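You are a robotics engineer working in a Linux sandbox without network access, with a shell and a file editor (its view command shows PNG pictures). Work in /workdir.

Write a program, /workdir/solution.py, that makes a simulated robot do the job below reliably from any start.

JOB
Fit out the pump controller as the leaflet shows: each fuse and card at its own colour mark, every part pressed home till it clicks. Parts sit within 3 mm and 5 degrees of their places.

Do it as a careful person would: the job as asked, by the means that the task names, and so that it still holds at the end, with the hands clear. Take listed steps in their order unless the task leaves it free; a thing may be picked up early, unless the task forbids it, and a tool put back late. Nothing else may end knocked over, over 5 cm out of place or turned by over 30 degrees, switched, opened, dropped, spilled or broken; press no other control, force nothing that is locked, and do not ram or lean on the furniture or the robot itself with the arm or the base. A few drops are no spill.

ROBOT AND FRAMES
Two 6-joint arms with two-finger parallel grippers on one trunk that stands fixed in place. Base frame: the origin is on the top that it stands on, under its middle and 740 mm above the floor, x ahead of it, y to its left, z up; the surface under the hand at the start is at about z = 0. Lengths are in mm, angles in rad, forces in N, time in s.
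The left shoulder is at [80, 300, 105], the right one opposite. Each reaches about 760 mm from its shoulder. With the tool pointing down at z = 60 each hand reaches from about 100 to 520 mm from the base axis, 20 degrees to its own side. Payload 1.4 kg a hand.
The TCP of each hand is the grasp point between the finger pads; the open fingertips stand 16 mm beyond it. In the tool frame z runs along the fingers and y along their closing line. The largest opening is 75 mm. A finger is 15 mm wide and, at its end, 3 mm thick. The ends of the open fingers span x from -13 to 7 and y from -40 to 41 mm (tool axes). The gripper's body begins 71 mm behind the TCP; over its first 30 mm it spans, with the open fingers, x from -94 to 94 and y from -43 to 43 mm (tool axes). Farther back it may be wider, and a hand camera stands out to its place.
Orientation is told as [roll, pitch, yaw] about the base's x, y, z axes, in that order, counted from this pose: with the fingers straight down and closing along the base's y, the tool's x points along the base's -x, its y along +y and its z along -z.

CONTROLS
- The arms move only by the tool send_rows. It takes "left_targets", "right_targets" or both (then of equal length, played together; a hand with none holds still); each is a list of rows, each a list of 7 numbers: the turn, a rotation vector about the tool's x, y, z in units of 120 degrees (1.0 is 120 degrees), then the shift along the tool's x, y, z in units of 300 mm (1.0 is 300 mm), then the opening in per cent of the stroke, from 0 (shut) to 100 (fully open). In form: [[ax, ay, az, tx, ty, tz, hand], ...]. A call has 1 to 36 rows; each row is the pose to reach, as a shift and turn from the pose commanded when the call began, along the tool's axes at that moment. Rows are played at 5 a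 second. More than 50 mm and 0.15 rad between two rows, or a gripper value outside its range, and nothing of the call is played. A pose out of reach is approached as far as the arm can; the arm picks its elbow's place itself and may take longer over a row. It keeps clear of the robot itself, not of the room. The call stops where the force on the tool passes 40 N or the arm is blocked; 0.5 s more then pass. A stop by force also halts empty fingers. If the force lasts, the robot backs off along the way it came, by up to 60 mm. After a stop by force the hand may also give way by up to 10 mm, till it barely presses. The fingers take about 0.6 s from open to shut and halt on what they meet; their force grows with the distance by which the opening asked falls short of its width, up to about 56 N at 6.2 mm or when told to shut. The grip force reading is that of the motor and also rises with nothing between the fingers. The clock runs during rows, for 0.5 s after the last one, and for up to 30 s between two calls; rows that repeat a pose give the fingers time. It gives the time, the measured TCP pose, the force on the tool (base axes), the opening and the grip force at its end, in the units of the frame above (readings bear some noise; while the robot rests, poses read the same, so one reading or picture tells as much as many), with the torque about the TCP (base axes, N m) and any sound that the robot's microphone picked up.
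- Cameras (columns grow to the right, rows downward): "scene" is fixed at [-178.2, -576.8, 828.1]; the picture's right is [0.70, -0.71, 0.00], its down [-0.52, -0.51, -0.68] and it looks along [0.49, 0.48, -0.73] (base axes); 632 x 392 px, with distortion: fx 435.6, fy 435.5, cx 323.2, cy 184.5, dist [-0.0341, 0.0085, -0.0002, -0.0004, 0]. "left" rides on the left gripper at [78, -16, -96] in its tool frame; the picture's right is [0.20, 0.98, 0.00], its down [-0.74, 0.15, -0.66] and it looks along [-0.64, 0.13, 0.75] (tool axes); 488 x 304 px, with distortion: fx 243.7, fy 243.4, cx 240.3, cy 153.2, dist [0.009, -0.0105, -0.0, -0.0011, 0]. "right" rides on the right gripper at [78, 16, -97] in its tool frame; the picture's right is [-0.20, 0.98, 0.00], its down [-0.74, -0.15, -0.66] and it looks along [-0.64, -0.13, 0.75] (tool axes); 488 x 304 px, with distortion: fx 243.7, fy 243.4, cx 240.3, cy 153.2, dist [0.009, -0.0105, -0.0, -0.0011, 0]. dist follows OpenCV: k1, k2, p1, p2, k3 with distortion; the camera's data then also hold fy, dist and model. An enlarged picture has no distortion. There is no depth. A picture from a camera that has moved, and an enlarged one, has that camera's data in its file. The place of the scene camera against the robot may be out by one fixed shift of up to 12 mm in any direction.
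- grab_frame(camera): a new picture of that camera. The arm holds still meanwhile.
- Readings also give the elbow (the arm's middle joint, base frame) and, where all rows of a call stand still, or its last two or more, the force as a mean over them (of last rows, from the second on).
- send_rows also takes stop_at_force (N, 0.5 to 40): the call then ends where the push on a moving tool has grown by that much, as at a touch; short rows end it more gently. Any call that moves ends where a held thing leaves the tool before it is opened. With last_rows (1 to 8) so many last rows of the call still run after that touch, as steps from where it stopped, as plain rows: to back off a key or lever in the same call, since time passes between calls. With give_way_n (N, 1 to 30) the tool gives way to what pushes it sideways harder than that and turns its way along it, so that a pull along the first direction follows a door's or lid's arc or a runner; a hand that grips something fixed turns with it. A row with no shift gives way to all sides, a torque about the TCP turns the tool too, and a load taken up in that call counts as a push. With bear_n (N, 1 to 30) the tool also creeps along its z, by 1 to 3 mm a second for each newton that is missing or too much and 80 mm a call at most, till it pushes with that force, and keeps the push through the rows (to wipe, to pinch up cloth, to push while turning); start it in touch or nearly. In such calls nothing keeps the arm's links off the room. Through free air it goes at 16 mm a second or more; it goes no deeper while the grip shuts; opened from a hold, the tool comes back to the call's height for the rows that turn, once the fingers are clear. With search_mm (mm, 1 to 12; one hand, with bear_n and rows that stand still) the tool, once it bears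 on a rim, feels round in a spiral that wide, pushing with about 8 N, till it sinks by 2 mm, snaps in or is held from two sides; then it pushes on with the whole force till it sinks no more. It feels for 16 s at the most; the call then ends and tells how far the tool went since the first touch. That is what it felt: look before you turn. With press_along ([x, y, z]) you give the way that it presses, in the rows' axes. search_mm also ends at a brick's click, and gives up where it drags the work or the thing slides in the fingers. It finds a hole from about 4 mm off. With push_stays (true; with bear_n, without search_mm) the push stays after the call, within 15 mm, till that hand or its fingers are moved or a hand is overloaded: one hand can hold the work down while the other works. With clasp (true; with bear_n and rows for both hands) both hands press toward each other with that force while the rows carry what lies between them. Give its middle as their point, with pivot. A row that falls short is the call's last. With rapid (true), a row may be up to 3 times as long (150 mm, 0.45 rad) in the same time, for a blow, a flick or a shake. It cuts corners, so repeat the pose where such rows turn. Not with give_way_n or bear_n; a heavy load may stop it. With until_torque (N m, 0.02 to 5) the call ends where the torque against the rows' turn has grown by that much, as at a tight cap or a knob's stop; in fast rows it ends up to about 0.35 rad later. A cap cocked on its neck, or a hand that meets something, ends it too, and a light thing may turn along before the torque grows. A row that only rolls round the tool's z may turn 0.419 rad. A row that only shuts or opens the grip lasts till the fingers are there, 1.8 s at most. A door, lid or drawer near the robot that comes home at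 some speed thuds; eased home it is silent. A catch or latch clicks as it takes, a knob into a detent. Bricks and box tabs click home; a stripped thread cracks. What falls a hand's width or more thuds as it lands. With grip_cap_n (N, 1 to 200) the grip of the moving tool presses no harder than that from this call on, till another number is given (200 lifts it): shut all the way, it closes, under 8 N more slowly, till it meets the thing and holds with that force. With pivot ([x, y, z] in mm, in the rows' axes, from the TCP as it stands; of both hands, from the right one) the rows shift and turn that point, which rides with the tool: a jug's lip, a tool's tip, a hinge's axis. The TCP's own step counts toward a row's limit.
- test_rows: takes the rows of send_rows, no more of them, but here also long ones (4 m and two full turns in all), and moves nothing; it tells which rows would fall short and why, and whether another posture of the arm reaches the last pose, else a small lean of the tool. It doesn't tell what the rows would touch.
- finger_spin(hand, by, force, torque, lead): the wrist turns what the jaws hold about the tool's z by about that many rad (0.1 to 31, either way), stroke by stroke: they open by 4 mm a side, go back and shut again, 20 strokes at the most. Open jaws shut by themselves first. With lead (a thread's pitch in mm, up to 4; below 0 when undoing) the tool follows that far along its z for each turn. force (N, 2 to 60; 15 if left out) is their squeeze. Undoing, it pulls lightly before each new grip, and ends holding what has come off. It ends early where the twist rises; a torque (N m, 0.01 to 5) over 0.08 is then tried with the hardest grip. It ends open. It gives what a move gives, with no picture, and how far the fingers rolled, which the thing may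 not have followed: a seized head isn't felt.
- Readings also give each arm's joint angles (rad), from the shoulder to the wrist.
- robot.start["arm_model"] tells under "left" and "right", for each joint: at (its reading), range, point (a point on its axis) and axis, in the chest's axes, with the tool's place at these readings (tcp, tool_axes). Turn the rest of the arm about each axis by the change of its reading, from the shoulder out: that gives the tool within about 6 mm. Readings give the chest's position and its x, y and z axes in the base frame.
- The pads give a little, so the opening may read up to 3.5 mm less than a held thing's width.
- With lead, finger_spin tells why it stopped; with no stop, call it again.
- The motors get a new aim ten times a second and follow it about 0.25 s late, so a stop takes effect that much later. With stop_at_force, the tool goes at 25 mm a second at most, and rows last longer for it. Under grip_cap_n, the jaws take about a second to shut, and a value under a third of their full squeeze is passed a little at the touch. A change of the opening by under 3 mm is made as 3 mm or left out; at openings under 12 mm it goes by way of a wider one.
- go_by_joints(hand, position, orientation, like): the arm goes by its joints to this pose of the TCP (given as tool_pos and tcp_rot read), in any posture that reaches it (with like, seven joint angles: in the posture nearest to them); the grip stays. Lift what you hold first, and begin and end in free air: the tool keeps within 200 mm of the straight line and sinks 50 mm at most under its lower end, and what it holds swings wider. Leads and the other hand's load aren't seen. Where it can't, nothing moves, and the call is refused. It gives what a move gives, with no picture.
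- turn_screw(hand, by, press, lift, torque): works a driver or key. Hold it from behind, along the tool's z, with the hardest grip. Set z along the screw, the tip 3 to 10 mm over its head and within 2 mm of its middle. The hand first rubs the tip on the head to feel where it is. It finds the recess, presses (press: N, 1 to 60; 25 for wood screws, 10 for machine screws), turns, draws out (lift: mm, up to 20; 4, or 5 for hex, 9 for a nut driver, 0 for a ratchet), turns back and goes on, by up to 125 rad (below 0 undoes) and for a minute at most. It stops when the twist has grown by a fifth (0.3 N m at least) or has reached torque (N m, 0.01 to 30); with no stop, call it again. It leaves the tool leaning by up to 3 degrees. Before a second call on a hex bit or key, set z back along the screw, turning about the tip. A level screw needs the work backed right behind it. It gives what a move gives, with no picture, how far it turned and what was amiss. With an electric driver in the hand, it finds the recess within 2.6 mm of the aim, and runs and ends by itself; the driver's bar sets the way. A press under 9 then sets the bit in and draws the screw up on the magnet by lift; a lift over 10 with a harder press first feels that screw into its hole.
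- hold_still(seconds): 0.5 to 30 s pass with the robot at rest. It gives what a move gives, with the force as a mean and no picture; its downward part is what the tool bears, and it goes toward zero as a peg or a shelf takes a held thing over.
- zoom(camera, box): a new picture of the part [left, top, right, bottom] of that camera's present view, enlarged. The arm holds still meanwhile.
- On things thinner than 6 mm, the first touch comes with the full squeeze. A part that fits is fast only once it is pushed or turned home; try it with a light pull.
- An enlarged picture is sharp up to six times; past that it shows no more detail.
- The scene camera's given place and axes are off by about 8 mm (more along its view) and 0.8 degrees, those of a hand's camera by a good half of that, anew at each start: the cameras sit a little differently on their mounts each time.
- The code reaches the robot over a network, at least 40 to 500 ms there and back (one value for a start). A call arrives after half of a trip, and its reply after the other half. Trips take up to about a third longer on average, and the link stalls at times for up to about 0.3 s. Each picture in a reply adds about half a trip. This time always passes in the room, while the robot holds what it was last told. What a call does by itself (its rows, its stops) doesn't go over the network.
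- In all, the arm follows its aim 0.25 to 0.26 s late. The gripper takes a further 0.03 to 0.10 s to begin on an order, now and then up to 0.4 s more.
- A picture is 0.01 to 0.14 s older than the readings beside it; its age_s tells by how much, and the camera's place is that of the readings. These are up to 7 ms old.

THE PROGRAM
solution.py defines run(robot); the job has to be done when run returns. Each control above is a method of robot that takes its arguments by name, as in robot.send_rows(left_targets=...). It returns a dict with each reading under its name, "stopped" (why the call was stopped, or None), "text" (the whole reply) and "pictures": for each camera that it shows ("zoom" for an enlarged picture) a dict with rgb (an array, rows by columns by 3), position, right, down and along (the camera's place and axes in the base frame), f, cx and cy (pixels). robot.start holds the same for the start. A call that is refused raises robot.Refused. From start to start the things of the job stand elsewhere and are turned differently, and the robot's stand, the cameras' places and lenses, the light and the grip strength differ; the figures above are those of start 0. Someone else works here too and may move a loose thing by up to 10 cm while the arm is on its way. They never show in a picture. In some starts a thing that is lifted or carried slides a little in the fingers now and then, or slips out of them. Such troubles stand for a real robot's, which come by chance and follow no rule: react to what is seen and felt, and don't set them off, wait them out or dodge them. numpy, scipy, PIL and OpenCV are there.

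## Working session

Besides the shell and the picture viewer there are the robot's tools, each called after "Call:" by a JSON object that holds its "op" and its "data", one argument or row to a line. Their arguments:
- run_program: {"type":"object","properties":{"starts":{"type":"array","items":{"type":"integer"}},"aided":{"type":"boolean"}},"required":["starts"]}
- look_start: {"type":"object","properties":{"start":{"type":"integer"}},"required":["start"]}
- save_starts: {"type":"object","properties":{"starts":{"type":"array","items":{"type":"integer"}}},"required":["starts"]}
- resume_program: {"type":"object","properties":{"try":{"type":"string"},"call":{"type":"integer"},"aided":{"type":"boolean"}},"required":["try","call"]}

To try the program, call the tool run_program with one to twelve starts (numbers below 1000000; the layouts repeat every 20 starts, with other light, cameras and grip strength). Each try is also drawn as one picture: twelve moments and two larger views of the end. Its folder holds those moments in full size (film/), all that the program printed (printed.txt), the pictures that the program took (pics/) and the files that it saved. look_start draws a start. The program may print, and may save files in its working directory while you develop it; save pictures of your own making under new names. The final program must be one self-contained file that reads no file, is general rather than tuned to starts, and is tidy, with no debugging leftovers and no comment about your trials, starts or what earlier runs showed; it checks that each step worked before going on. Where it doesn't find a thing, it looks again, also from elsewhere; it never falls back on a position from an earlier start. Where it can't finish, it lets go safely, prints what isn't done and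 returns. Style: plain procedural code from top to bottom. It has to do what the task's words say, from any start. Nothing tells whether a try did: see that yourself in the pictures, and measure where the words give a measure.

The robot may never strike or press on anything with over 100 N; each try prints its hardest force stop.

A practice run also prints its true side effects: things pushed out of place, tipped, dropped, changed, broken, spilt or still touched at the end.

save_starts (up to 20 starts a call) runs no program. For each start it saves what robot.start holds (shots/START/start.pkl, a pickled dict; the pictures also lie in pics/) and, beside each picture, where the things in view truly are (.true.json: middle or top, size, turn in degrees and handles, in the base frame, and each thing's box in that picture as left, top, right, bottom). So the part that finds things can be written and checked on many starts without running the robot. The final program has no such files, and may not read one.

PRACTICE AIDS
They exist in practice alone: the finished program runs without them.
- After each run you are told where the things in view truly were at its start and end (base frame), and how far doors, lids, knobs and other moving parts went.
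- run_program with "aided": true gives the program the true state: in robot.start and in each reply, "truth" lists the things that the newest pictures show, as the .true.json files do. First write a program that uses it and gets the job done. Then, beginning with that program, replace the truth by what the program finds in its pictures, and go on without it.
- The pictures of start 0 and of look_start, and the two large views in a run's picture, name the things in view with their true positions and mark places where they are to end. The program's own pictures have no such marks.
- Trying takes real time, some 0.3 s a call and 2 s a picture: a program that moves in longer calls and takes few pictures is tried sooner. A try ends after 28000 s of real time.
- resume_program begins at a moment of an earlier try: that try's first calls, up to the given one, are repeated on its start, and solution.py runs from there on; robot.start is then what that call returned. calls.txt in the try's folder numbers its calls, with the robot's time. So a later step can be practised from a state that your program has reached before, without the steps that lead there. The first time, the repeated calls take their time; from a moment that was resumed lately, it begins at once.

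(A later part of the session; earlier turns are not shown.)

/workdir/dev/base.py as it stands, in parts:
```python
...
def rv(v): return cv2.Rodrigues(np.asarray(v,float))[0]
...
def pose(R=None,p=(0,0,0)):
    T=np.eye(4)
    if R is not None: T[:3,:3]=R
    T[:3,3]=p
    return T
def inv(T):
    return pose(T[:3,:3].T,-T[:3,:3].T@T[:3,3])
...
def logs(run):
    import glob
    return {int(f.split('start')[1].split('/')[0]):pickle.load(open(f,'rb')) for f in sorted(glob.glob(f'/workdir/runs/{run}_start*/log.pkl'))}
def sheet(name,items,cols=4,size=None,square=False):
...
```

View /workdir/v/a.png

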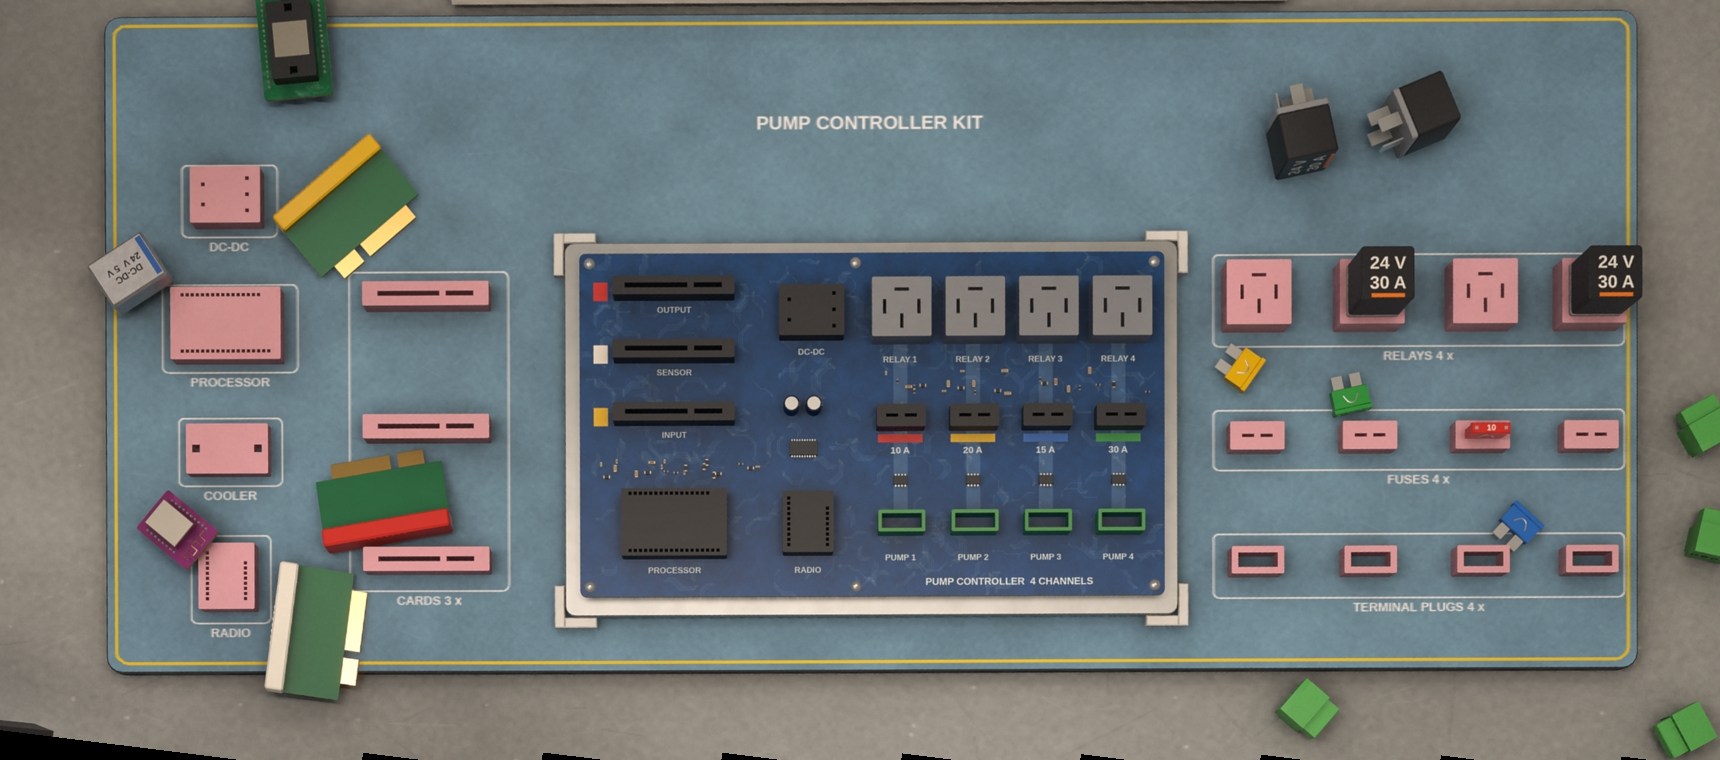

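```bash
cd /workdir; cat > dev/ortho.py <<'EOF'
import sys; sys.path.insert(0,'/workdir/dev')
from base import *
L=logs('007'); YM={1:50,3:-50,7:-50,17:-50}
def given(s):
    p=L[s]['start']['pictures']['scene']; return pose(np.array([p['right'],p['down'],p['along']]).T,p['position']-[330,YM[s],0])
def ortho(s,C,x1,y1,w,h,z,S,gain=1.3):
    out=np.zeros((int(h*S),int(w*S),3),np.float32); W=np.zeros(out.shape[:2],np.float32)
    A=np.array([[0,-1/S,x1],[-1/S,0,y1],[0,0,z],[0,0,1]])
    for e in L[s]['log']:
        if e['tag']=='tile':
            p=e['r']['pictures']['zoom']; H=np.array([[p['f'],0,p['cx']],[0,p['f'],p['cy']],[0,0,1]])@inv(C)[:3]@A
            w=np.outer(np.hanning(389),np.hanning(632)).astype(np.float32)+1e-4
            ww=cv2.warpPerspective(w,H,out.shape[1::-1],flags=cv2.WARP_INVERSE_MAP|cv2.INTER_LINEAR)
            out+=cv2.warpPerspective(p['rgb'].astype(np.float32),H,out.shape[1::-1],flags=cv2.WARP_INVERSE_MAP|cv2.INTER_CUBIC,borderMode=cv2.BORDER_REPLICATE)*ww[...,None]; W+=ww
    return np.clip(out/(W[...,None]+1e-9)*gain,0,255)[:,:,::-1].astype(np.uint8).copy()
EOF
cat > /tmp/a.py <<'EOF'
import sys; sys.path.insert(0,'/workdir/dev')
from ortho import *
from scipy.optimize import least_squares
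np.set_printoptions(precision=2,suppress=True,linewidth=200)
C0=given(1)
pts=np.array([(115,27),(1628,19.5),(1629,659),(117,663.5)])
P=np.c_[560-pts[:,1]/2-330,430-pts[:,0]/2,np.full(4,8),np.ones(4)]
X=(inv(C0)@P.T).T; uv=X[:,:2]/X[:,2:3]
def cam(x): return C0@pose(rv(x[:3]),x[3:6])
def res(x):
    a=x[6]; Q=np.array([[45+a,382,8,1],[45+a,-382,8,1],[45-a,-382,8,1],[45-a,382,8,1]])
    X=(inv(cam(x))@Q.T).T; return np.r_[((X[:,:2]/X[:,2:3]-uv)*1000).ravel(),x[:3]*20]
r=least_squares(res,[0,0,0,0,0,0,161]); print(r.x*[57,57,57,1,1,1,1],res(r.x))
C=cam(r.x); pickle.dump({1:C},open('dev/scams.pkl','wb'))
cv2.imwrite('v/a.png',ortho(1,C,100,160,320,200,27,5))
EOF
python3 /tmp/a.py
```

```text
[ -0.15  -0.26   0.19   1.    11.85 -15.34 161.08] [ 0.05 -0.04  0.04  0.03 -0.04 -0.06 -0.04  0.07 -0.05 -0.09  0.07]
```

View /workdir/v/a.png

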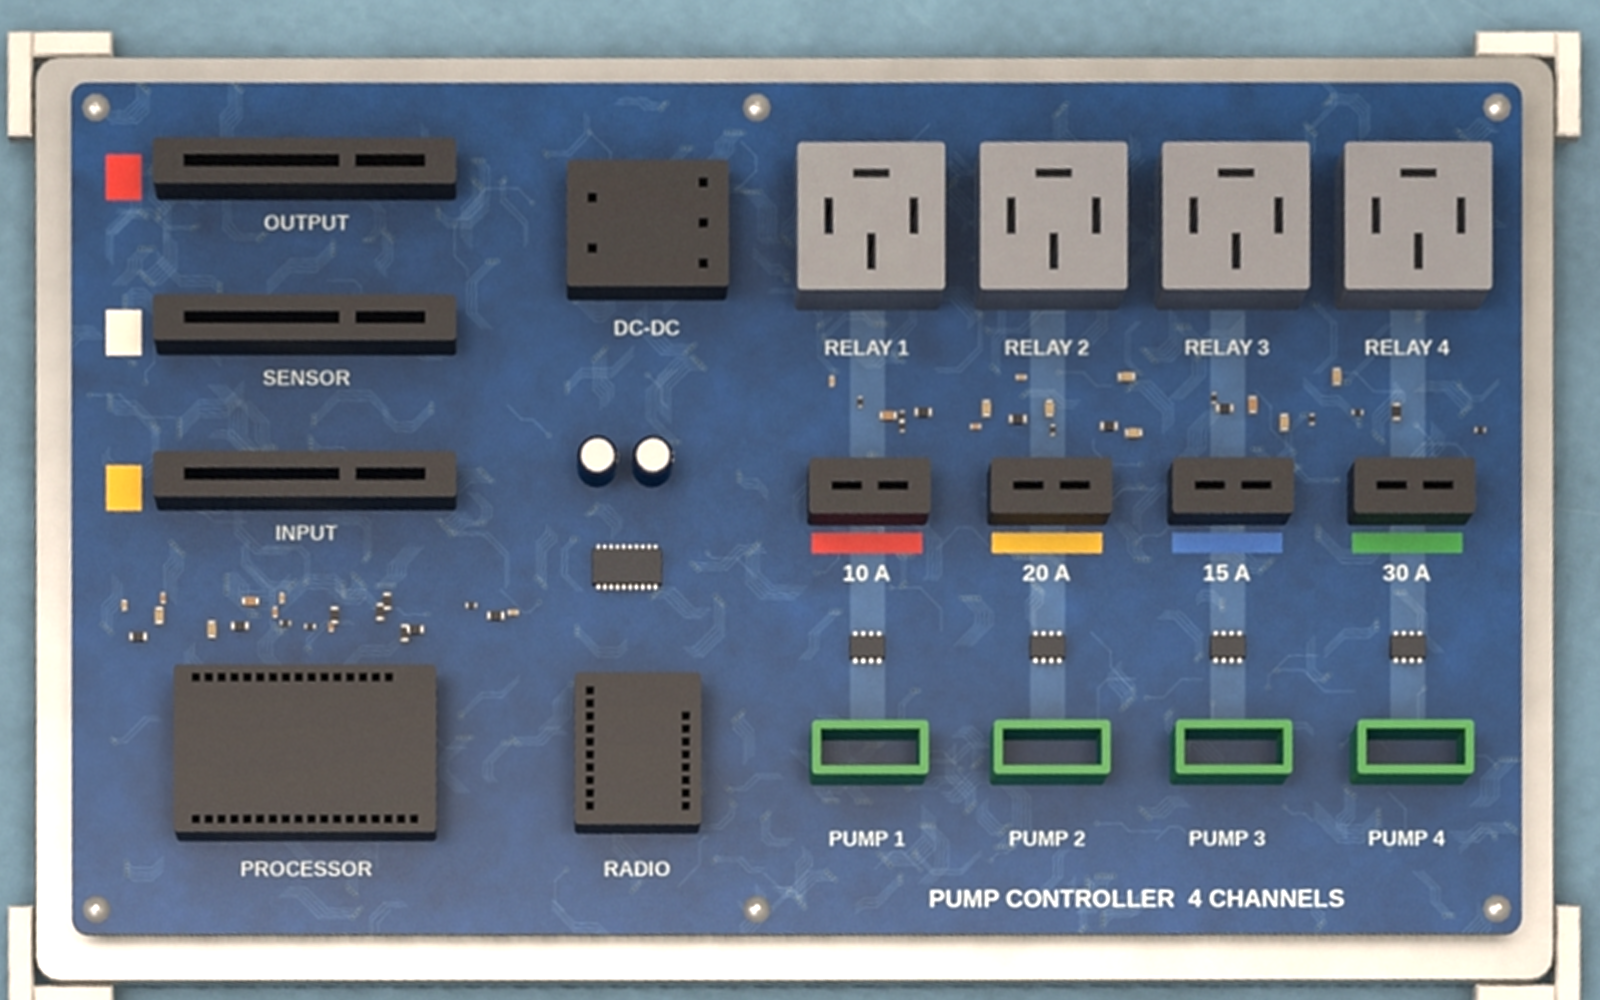

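```bash
mkdir -p /workdir/src && cd /workdir && cat > src/a_geom.py <<'EOF'
import itertools

import cv2
import numpy as np
from scipy.spatial.transform import Rotation

EX, EY, EZ = np.eye(3)
DOWN = np.diag([-1.0, 1.0, -1.0])
DEG = np.pi / 180


# ---------------------------------------------------------------- rigid motions

def turn(vector):
    return cv2.Rodrigues(np.asarray(vector, float))[0]


def turn_vector(matrix):
    return Rotation.from_matrix(matrix[..., :3, :3]).as_rotvec()


def pose(rotation=np.eye(3), place=(0, 0, 0)):
    T = np.eye(4)
    T[:3, :3] = rotation
    T[:3, 3] = place
    return T


def shift(x, y=None, z=None):
    return pose(place=x if y is None else (x, y, z))


def inverse(T):
    out = np.zeros_like(T)
    out[..., :3, :3] = np.swapaxes(T[..., :3, :3], -1, -2)
    out[..., :3, 3] = -(out[..., :3, :3] @ T[..., :3, 3:])[..., 0]
    out[..., 3, 3] = 1
    return out


def apply(T, points):
    return points @ np.swapaxes(T[..., :3, :3], -1, -2) + (T[:3, 3] if T.ndim == 2 else T[..., None, :3, 3])


def about(point, vector):
    R = turn(vector)
    return pose(R, point - R @ point)


def unit(v):
    return v / (np.linalg.norm(v, axis=-1, keepdims=True) + 1e-12)


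def gap(A, B, point=np.zeros(3)):
    """Distance (mm) at a body point and angle (degrees) between two poses."""
    return np.linalg.norm(apply(A, point) - apply(B, point)), np.linalg.norm(turn_vector(inverse(A) @ B)) / DEG
EOF
cat > src/c_vision.py <<'EOF'
# ---------------------------------------------------------------- drawing the models into a view

CORNERS = np.array(list(itertools.product((0, 1), repeat=3)))
EDGES = np.array([(a, b) for a in range(8) for b in range(a) if np.abs(CORNERS[a] - CORNERS[b]).sum() == 1])


def solid(rows):
    lo = np.array([row[1] for row in rows], float)
    hi = np.array([row[2] for row in rows], float)
    corners = lo[:, None] + CORNERS * (hi - lo)[:, None]
    hard = (hi - lo).min(1) > 0.2
    ends = corners[:, EDGES].reshape(-1, 2, 3)
    owner = np.repeat(np.arange(len(rows)), 12)
    thin = (hi - lo).argmin(1)[owner]
    keep = hard[owner] | (np.tile(CORNERS[EDGES].min(1), (len(rows), 1))[np.arange(len(owner)), thin] == 1)
    return dict(lo=lo, hi=hi, corners=corners, hard=hard, ends=ends[keep], owner=owner[keep],
                colour=np.array([list(COLOURS).index(row[0]) for row in rows]),
                middle=(lo.min(0) + hi.max(0)) / 2, size=hi.max(0) - lo.min(0))


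def project(view, points):
    """Pixels of points that are given in the camera's frame."""
    return points[..., :2] * (view["f"] / np.maximum(points[..., 2:], 1.0)) + view["c"]


def cast(view, scene, pixels):
    """What each pixel's ray meets first. A scene is a list of (model, pose in the camera's frame)."""
    n = len(pixels)
    rays = np.c_[(pixels - view["c"]) / view["f"], np.ones(n)]
    hit = dict(depth=np.full(n, 1e5), thing=np.full(n, -1), box=np.zeros(n, int), colour=np.full(n, TABLE),
               normal=np.zeros((n, 3)), face=np.zeros(n, int))
    if n == 0:
        return hit
    first, last = pixels.min(0), pixels.max(0)
    for index, (model, T) in enumerate(scene):
        corners = apply(T, model["corners"])
        flat = project(view, corners)
        low, high = flat.min(1), flat.max(1)
        behind = corners[..., 2].min(1) < 1
        low[behind], high[behind] = -1e5, 1e5
        boxes = np.flatnonzero((corners[..., 2].max(1) > 1) & (low <= last).all(1) & (high >= first).all(1))
        if len(boxes) == 0:
            continue
        u, v = pixels[:, :1], pixels[:, 1:]
        ray, box = np.nonzero((u >= low[boxes, 0]) & (u <= high[boxes, 0]) & (v >= low[boxes, 1]) & (v <= high[boxes, 1]))
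        box = boxes[box]
        origin = -T[:3, :3].T @ T[:3, 3]
        slope = (1 / (rays @ T[:3, :3] + 1e-12))[ray]
        a, b = (model["lo"] - origin)[box] * slope, (model["hi"] - origin)[box] * slope
        enter, leave = np.minimum(a, b), np.maximum(a, b)
        depth = np.maximum(np.maximum(enter[:, 0], enter[:, 1]), enter[:, 2])
        out = np.minimum(np.minimum(leave[:, 0], leave[:, 1]), leave[:, 2])
        good = np.flatnonzero((depth < out) & (depth > 0) & (depth < hit["depth"][ray]))
        good = good[np.argsort(-depth[good])]
        r, axis = ray[good], enter[good].argmax(1)
        sign = -np.sign(slope[good, axis])
        hit["depth"][r], hit["thing"][r], hit["box"][r] = depth[good], index, box[good]
        hit["colour"][r], hit["face"][r] = model["colour"][box[good]], 2 * axis + (sign > 0)
        hit["normal"][r] = T[:3, :3].T[axis] * sign[:, None]
    return hit


def shaded(view, hit):
    """The colour that a ray's surface is expected to have."""
    up = np.where(hit["thing"] < 0, 1.0, hit["normal"] @ view["up"])
    return ALBEDO[hit["colour"]] * (0.62 + 0.38 * np.maximum(up, -0.3))[:, None]


def outline(view, scene, index, spacing):
    """Points on the visible edges of one thing, with the colours that are expected on either side."""
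    model, T = scene[index]
    ends = apply(T, model["ends"])
    a, b = ends[:, 0], ends[:, 1]
    height, width = view["rgb"].shape[:2]
    t0, t1 = np.zeros(len(a)), np.ones(len(a))
    for side in ((view["f"], 0, view["c"][0] - 3), (-view["f"], 0, width - 4 - view["c"][0]),
                 (0, view["f"], view["c"][1] - 3), (0, -view["f"], height - 4 - view["c"][1])):
        da, db = a @ side, b @ side
        cut = da / (da - db + 1e-9)
        t0 = np.where(da < 0, np.maximum(t0, np.where(db < 0, 2, cut)), t0)
        t1 = np.where(db < 0, np.minimum(t1, cut), t1)
    a, b = a + (b - a) * t0[:, None], a + (b - a) * t1[:, None]
    run = project(view, b) - project(view, a)
    length = np.where(t1 > t0, np.linalg.norm(run, axis=1), 0)
    count = np.where(length > 3, np.maximum(length // spacing, 1), 0).astype(int)
    edge = np.repeat(np.arange(len(a)), count)
    part = (np.arange(len(edge)) - (np.cumsum(count) - count)[edge] + 0.5) / count[edge]
    part = part * a[edge, 2] / (part * a[edge, 2] + (1 - part) * b[edge, 2])
    points = a[edge] + (b - a)[edge] * part[:, None]
    pixels, across = project(view, points), unit(run)[edge][:, ::-1] * (1, -1)
    hit = cast(view, scene, np.r_[pixels - across * 1.2, pixels + across * 1.2])
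    n = len(edge)
    own = ((hit["thing"] == index) & (hit["box"] == np.tile(model["owner"][edge], 2))).reshape(2, n)
    offset = (hit["depth"].reshape(2, n) - points[:, 2]) / (points[:, 2] / view["f"])
    colour, normal = hit["colour"].reshape(2, n), hit["normal"].reshape(2, n, 3)
    crease = (normal[0] * normal[1]).sum(1) < 0.9
    keep = (own & (np.abs(offset) < 6)).any(0) & (offset > -6).all(0) & ((colour[0] != colour[1]) | crease)
    keep &= (colour != HIDDEN).all(0)
    expected = shaded(view, hit).reshape(2, n, 3)
    return dict(points=apply(inverse(T), points[keep]), pixels=pixels[keep], across=across[keep],
                before=expected[0, keep], after=expected[1, keep], edge=edge[keep])


def sample(image, pixels):
    flat = pixels.reshape(len(pixels), -1, 2).astype(np.float32)
    return cv2.remap(image, flat, None, cv2.INTER_LINEAR, borderMode=cv2.BORDER_REPLICATE).reshape(*pixels.shape[:-1], -1)


def match_edges(view, line, reach):
    """For each outline point: how far across it the picture shows the edge, and how clearly."""
    steps = np.arange(-reach - 2, reach + 3)
    along = line["across"][:, ::-1] * (1, -1)
    grid = (line["pixels"][:, None, None] + steps[:, None, None] * line["across"][:, None, None]
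            + np.array([-1.5, 0, 1.5])[:, None] * along[:, None, None])
    profile = sample(view["image"], grid).mean(2)
    change = (profile[:, 2:] - profile[:, :-2]) / (profile[:, 2:] + profile[:, :-2] + 0.5).mean(2, keepdims=True) ** 0.5
    size = np.linalg.norm(change, axis=2)
    expected = line["after"] - line["before"]
    sure = np.clip(np.linalg.norm(expected, axis=1) / 0.3 - 0.4, 0, 1)[:, None]
    agree = (unit(change) * unit(expected)[:, None]).sum(2)
    peak = (size[:, 1:-1] >= size[:, :-2]) & (size[:, 1:-1] > size[:, 2:])
    clear = (size / (size + 0.06) * (1 - sure * np.clip(0.8 - agree, 0, 1)))[:, 1:-1] * peak
    best = (clear * np.exp(-0.5 * (steps[2:-2] / (0.5 + reach)) ** 2)).argmax(1)
    rows = np.arange(len(best))
    left, mid, right = size[rows, best], size[rows, best + 1], size[rows, best + 2]
    fine = np.clip(0.5 * (right - left) / np.maximum(2 * mid - left - right, 1e-6), -0.5, 0.5)
    return steps[2:-2][best] + fine, clear[rows, best]


def edge_rows(view, T, line, pivot):
    """How the outline's points move across it as the thing turns about a pivot and shifts, in its own axes."""
    points = apply(T, line["points"])
    pull = np.c_[line["across"], -(line["across"] * points[:, :2]).sum(1) / points[:, 2]] * (view["f"] / points[:, 2:])
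    pull = pull @ T[:3, :3]
    return np.c_[np.cross(line["points"] - pivot, pull), pull]


def nudge(T, step, pivot):
    return T @ shift(step[3:]) @ about(pivot, step[:3])


def robust_step(rows, offsets, weights, reach, prior, drift):
    """The step that best explains the matched edges, weighed against a prior information matrix."""
    step = np.zeros(6)
    for scale in (reach, reach / 2 + 0.2, reach / 3 + 0.3, reach / 4 + 0.3):
        w = weights / (1 + ((offsets - rows @ step) / scale) ** 2) ** 2
        info = rows.T @ (rows * w[:, None]) / (0.5 + reach / 4) ** 2
        step = np.linalg.solve(info + prior, rows.T @ (w * offsets) / (0.5 + reach / 4) ** 2 - prior @ drift)
    return step, info


def fit_edges(shots, model, T, prior, reaches, pivot, anchor=None, spacing=7):
    """Refine a thing's pose. A shot is (view, camera pose, the other things in the camera's frame)."""
    anchor = T if anchor is None else anchor
    support, info, count = 0.0, np.zeros((6, 6)), 0
    for reach in reaches:
        rows, offsets, weights = [], [], []
        for view, camera, others in shots:
            local = inverse(camera) @ T
            line = outline(view, [(model, local)] + others, 0, spacing)
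            if len(line["pixels"]):
                offset, clear = match_edges(view, line, reach)
                rows.append(edge_rows(view, local, line, pivot))
                offsets.append(offset)
                weights.append(clear ** 2)
        if not rows:
            return dict(T=T, support=0.0, info=np.zeros((6, 6)), count=0)
        rows, offsets, weights = np.concatenate(rows), np.concatenate(offsets), np.concatenate(weights)
        moved = inverse(anchor) @ T
        step, info = robust_step(rows, offsets, weights, reach, prior, np.r_[turn_vector(moved), apply(moved, pivot) - pivot])
        T = nudge(T, step, pivot)
        support, count = np.mean(np.sqrt(weights) * np.exp(-0.5 * ((offsets - rows @ step) / 1.2) ** 2)), len(offsets)
    return dict(T=T, support=support, info=info, count=count)
EOF
cat > dev/model0.py <<'EOF'
COLOURS={'table':(.52,.52,.50),'mat':(.38,.53,.62),'pcb':(.16,.28,.50),'pink':(.88,.62,.66),'black':(.17,.17,.17),'hole':(.04,.04,.04),
 'grey':(.52,.52,.54),'steel':(.68,.68,.66),'white':(.88,.88,.85),'green':(.28,.62,.28),'red':(.85,.2,.17),'yellow':(.88,.7,.17),'blue':(.16,.36,.75),
 'card':(.15,.42,.24),'gold':(.7,.55,.2),'purple':(.45,.14,.42),'orange':(.9,.45,.15),'maroon':(.3,.18,.2),'hidden':(.15,.15,.15)}
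ALBEDO=np.array(list(COLOURS.values())); TABLE=0; HIDDEN=len(COLOURS)-1
def block(c,x,y,sx,sy,z0,z1): return [(c,(x-sx/2,y-sy/2,z0),(x+sx/2,y+sy/2,z1))]
def paint(c,x,y,sx,sy,z): return block(c,x,y,sx,sy,z,z+0.03)
def frame(c,x,y,sx,sy,w,z0,z1,r=0):
    return sum([block(c,x+s*(sx-w)/2,y,w,sy-2*r,z0,z1)+block(c,x,y+s*(sy-w)/2,sx-2*r,w,z0,z1) for s in(-1,1)],[])
P0=dict(matx=45,matsx=329,matsy=768,ylx=321.5,yly=761.5,ylw=1.6,
 plx=184,ply=304,plz=11,pcx=170,pcy=290,pcz=17,pct=1.6,brx=194,bry=314,brw=4.5,brl=20,brz=16,
 cy=97,cx0=66.5,cx1=35.5,cx2=4.5,csx=9,csy=60,cz=26,c1y=8.7,c1l=30.7,c2y=-16.8,c2l=13.7,cw=2.4,cmy=133,cmx=9,cms=7,
 dx=54,dy=29.6,dsx=25,dsy=32,dz=26,dh=1.8,dhy=11,dh1=5,dh2=8,
 y0=-14.5,pitch=36,rx=55,rs=29,rz=30,rl=7,rw=1.7,ra=8.5,rb=8.5,rc=-7,
 fx=2,fsx=10.5,fsy=24,fz=26,fh=4.6,fl=6,fw=1.7,fmx=-7,fmsx=4,fmsy=22,
 tx=-50,tsx=10.3,tsy=23,tz=26,tw=1.8,
 px=-50,py=97,psx=33,psy=52,pz=25,ph=1.7,phx=14,pp=2.54,
 wx=-50,wy=31.5,wsx=30,wsy=25,wz=25,why=9.5,
 hz=18,hy0=-192,hy1=-247.5,hy2=-303,hy3=-358.5,hrx=65,hrs=33,hfx=-5,hfsx=13,hfsy=27,htx=-67,htsx=13,htsy=26,htw=3,
 hcy=222,hcx0=66,hcx1=1,hcx2=-66,hcsx=12,hcsy=63,
 hdx=115,hdy=321,hdsx=28,hdsy=35,hpx=52,hpy=321,hpsx=36,hpsy=55,hkx=-10,hky=321,hksx=25,hksy=41,hwx=-73,hwy=321,hwsx=33,hwsy=28,kh=3.6,khy=15.5,khx=0)
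def holes(p,kind,x,y,z,c):
    if kind=='card': L=[(0,p['c1y'],p['cw'],p['c1l']),(0,p['c2y'],p['cw'],p['c2l'])]
    if kind=='converter': L=[(s*p['dh1'],p['dhy'],p['dh'],p['dh']) for s in(-1,1)]+[(s*p['dh2'],-p['dhy'],p['dh'],p['dh']) for s in(-1,0,1)]
    if kind=='relay': L=[(p['ra'],0,p['rw'],p['rl']),(0,p['rb'],p['rl'],p['rw']),(0,-p['rb'],p['rl'],p['rw']),(p['rc'],0,p['rl'],p['rw'])]
    if kind=='fuse': L=[(0,s*p['fh'],p['fw'],p['fl']) for s in(-1,1)]
    if kind=='processor': L=[(s*p['phx'],(8.5-i)*p['pp'],p['ph'],p['ph']) for s,n in((1,16),(-1,18)) for i in range(n)]
    if kind=='wireless': L=[((i-4.5)*p['pp'],s*p['why'],p['ph'],p['ph']) for s,n in((1,10),(-1,8)) for i in range(n)]
    if kind=='cooler': L=[(p['khx']*s,s*p['khy'],p['kh'],p['kh']) for s in(-1,1)]
    return sum([paint(c,x+a,y+b,sx,sy,z) for a,b,sx,sy in L],[])
def kit(p):
    R=block('black',p['matx'],0,p['matsx'],p['matsy'],0,7.9)+paint('mat',p['matx'],0,p['matsx'],p['matsy'],7.94)+frame('yellow',p['matx'],0,p['ylx'],p['yly'],p['ylw'],8,8.03,5)
    R+=block('steel',0,0,p['plx'],p['ply'],8,p['plz'])+block('pcb',0,0,p['pcx'],p['pcy'],p['pcz']-p['pct'],p['pcz'])
    for a in(-1,1):
        for b in(-1,1):
            R+=block('white',a*(p['brx']-p['brw'])/2,b*(p['bry']-p['brl'])/2,p['brw'],p['brl'],8,p['brz'])+block('white',a*(p['brx']-p['brl'])/2,b*(p['bry']-p['brw'])/2,p['brl'],p['brw'],8,p['brz'])
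    z=p['pcz']
    def sock(c,kind,x,y,sx,sy,z0,z1): return block(c,x,y,sx,sy,z0,z1)+holes(p,kind,x,y,z1,'maroon' if c=='pink' else 'hole')
    for i,c in enumerate(('red','white','yellow')):
        R+=sock('black','card',p[f'cx{i}'],p['cy'],p['csx'],p['csy'],z,p['cz'])+paint(c,p[f'cx{i}'],p['cmy'],p['cmx'],p['cms'],z)
        R+=sock('pink','card',p[f'hcx{i}'],p['hcy'],p['hcsx'],p['hcsy'],8,p['hz'])
    for i,c in enumerate(('red','yellow','blue','green')):
        y=p['y0']-i*p['pitch']; hy=p[f'hy{i}']
        R+=sock('grey','relay',p['rx'],y,p['rs'],p['rs'],z,p['rz'])+sock('black','fuse',p['fx'],y,p['fsx'],p['fsy'],z,p['fz'])+paint(c,p['fmx'],y,p['fmsx'],p['fmsy'],z)
        R+=frame('green',p['tx'],y,p['tsx'],p['tsy'],p['tw'],z,p['tz'])
        R+=sock('pink','relay',p['hrx'],hy,p['hrs'],p['hrs'],8,p['hz'])+sock('pink','fuse',p['hfx'],hy,p['hfsx'],p['hfsy'],8,p['hz'])+frame('pink',p['htx'],hy,p['htsx'],p['htsy'],p['htw'],8,p['hz'])
    for k,kind in(('d','converter'),('p','processor'),('w','wireless')):
        R+=sock('black',kind,p[k+'x'],p[k+'y'],p[k+'sx'],p[k+'sy'],z,p[k+'z'])
    for k,kind in(('d','converter'),('p','processor'),('w','wireless'),('k','cooler')):
        R+=sock('pink',kind,p['h'+k+'x'],p['h'+k+'y'],p['h'+k+'sx'],p['h'+k+'sy'],8,p['hz'])
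    return R
EOF
cat > dev/vis.py <<'EOF'
import sys; sys.path.insert(0,'/workdir/dev')
from base import logs,sheet,pickle,time,tool,joints
for f in ('src/a_geom.py','dev/model0.py','src/c_vision.py'): exec(compile(open('/workdir/'+f).read(),f,'exec'))
np.set_printoptions(precision=2,suppress=True,linewidth=200)
YM={1:50,3:-50,7:-50,17:-50}
def mkview(p,ym,gain=None):
    C=pose(np.array([p['right'],p['down'],p['along']]).T,p['position']-[330,ym,0]); U,_,V=np.linalg.svd(C[:3,:3]); C[:3,:3]=U@V
    im=cv2.GaussianBlur(p['rgb'].astype(np.float32)/255,(0,0),0.7)
    return dict(rgb=p['rgb'],image=im,f=p['f'],c=np.array([p['cx'],p['cy']]),given=C,up=C[2,:3].copy())
def draw(view,scene,S=1,idx=(0,)):
    im=cv2.resize(view['rgb'],None,fx=S,fy=S,interpolation=cv2.INTER_CUBIC)
    for i in idx:
        for u,v in outline(view,scene,i,3/S+1)['pixels']: im[int((v+.5)*S),int((u+.5)*S)]=(255,255,0) if i==0 else (255,0,255)
    return im
def render(view,scene,step=1):
    h,w=view['rgb'].shape[:2]; g=np.mgrid[0:h:step,0:w:step]; px=np.c_[g[1].ravel(),g[0].ravel()].astype(float)
    return np.concatenate([shaded(view,cast(view,scene,px[i:i+8000])) for i in range(0,len(px),8000)]).reshape(*g[0].shape,3).astype(np.float32)
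EOF
cat > /tmp/a.py <<'EOF'
import sys; sys.path.insert(0,'/workdir/dev')
from vis import *
L=logs('007'); K=solid(kit(P0)); cams={}; items=[]
for s,d in L.items():
    tiles=[mkview(e['r']['pictures']['zoom'],YM[s]) for e in d['log'] if e['tag']=='tile']
    p=[e for e in d['log'] if e['tag']=='clear'][0]['r']['pictures']['scene']
    Km=np.array([[p['f'],0,p['cx']],[0,p['fy'],p['cy']],[0,0,1]]); p=dict(p,rgb=cv2.undistort(p['rgb'],Km,p['dist']))
    v=mkview(p,YM[s]); C=v['given']
    r=render(v,[(K,inverse(C))]); m=np.abs(r-ALBEDO[0]).sum(2)>.01
    f=lambda im:(im[...,2]-im[...,0])/(im.sum(2)+.1)
    ys,xs=np.nonzero(m); y0,y1,x0,x1=max(ys.min(),20),min(ys.max(),370),max(xs.min(),20),min(xs.max(),610)
    sc=cv2.matchTemplate(f(v['image'])[y0-20:y1+20,x0-20:x1+20],f(r)[y0:y1,x0:x1],cv2.TM_CCOEFF_NORMED)
    dv,du=np.array(np.unravel_index(sc.argmax(),sc.shape))-20
    C=C@pose(turn([dv/v['f'],-du/v['f'],0]))
    t=time.time()
    prior=np.diag([1/.02**2]*3+[1/15**2]*3)
    r=fit_edges([(v,C,[])],K,np.eye(4),prior,(4,3,2,2),np.zeros(3)); print(s,du,dv,r['support'],r['count'],time.time()-t)
    r=fit_edges([(x,C,[]) for x in tiles],K,r['T'],prior,(8,6,4,3),np.zeros(3)); print(r['support'],r['count'],time.time()-t)
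    cams[s]=inverse(r['T'])@C; print(gap(cams[s],v['given']))
    items+=[(s,draw(tiles[i],[(K,inverse(cams[s]))])) for i in ((11,12,16,17) if s==1 else (13,14) if s==3 else ())]
pickle.dump(cams,open('dev/scams.pkl','wb'))
sheet('v/a.png',items,2)
EOF
python3 /tmp/a.py
```

```text
1 1 -7 0.5871932712278576 779 0.027135610580444336
0.459642045614173 27178 0.6914966106414795
(np.float64(25.702261427018218), np.float64(0.8107968605725957))
17 -6 -4 0.5569773878773666 795 0.024798870086669922
0.36836948610607634 27643 0.6792933940887451
(np.float64(26.203828583319915), np.float64(1.8555745739572966))
3 -1 -7 0.31704750473421506 791 0.02715301513671875
0.20771642017838582 32242 0.8587937355041504
(np.float64(19.442621623892926), np.float64(0.47399185614408473))
7 -7 3 0.5541766874582024 854 0.0279386043548584
0.38008366729807413 25498 0.6825027465820312
(np.float64(36.918921640365866), np.float64(1.7552275888026645))
```

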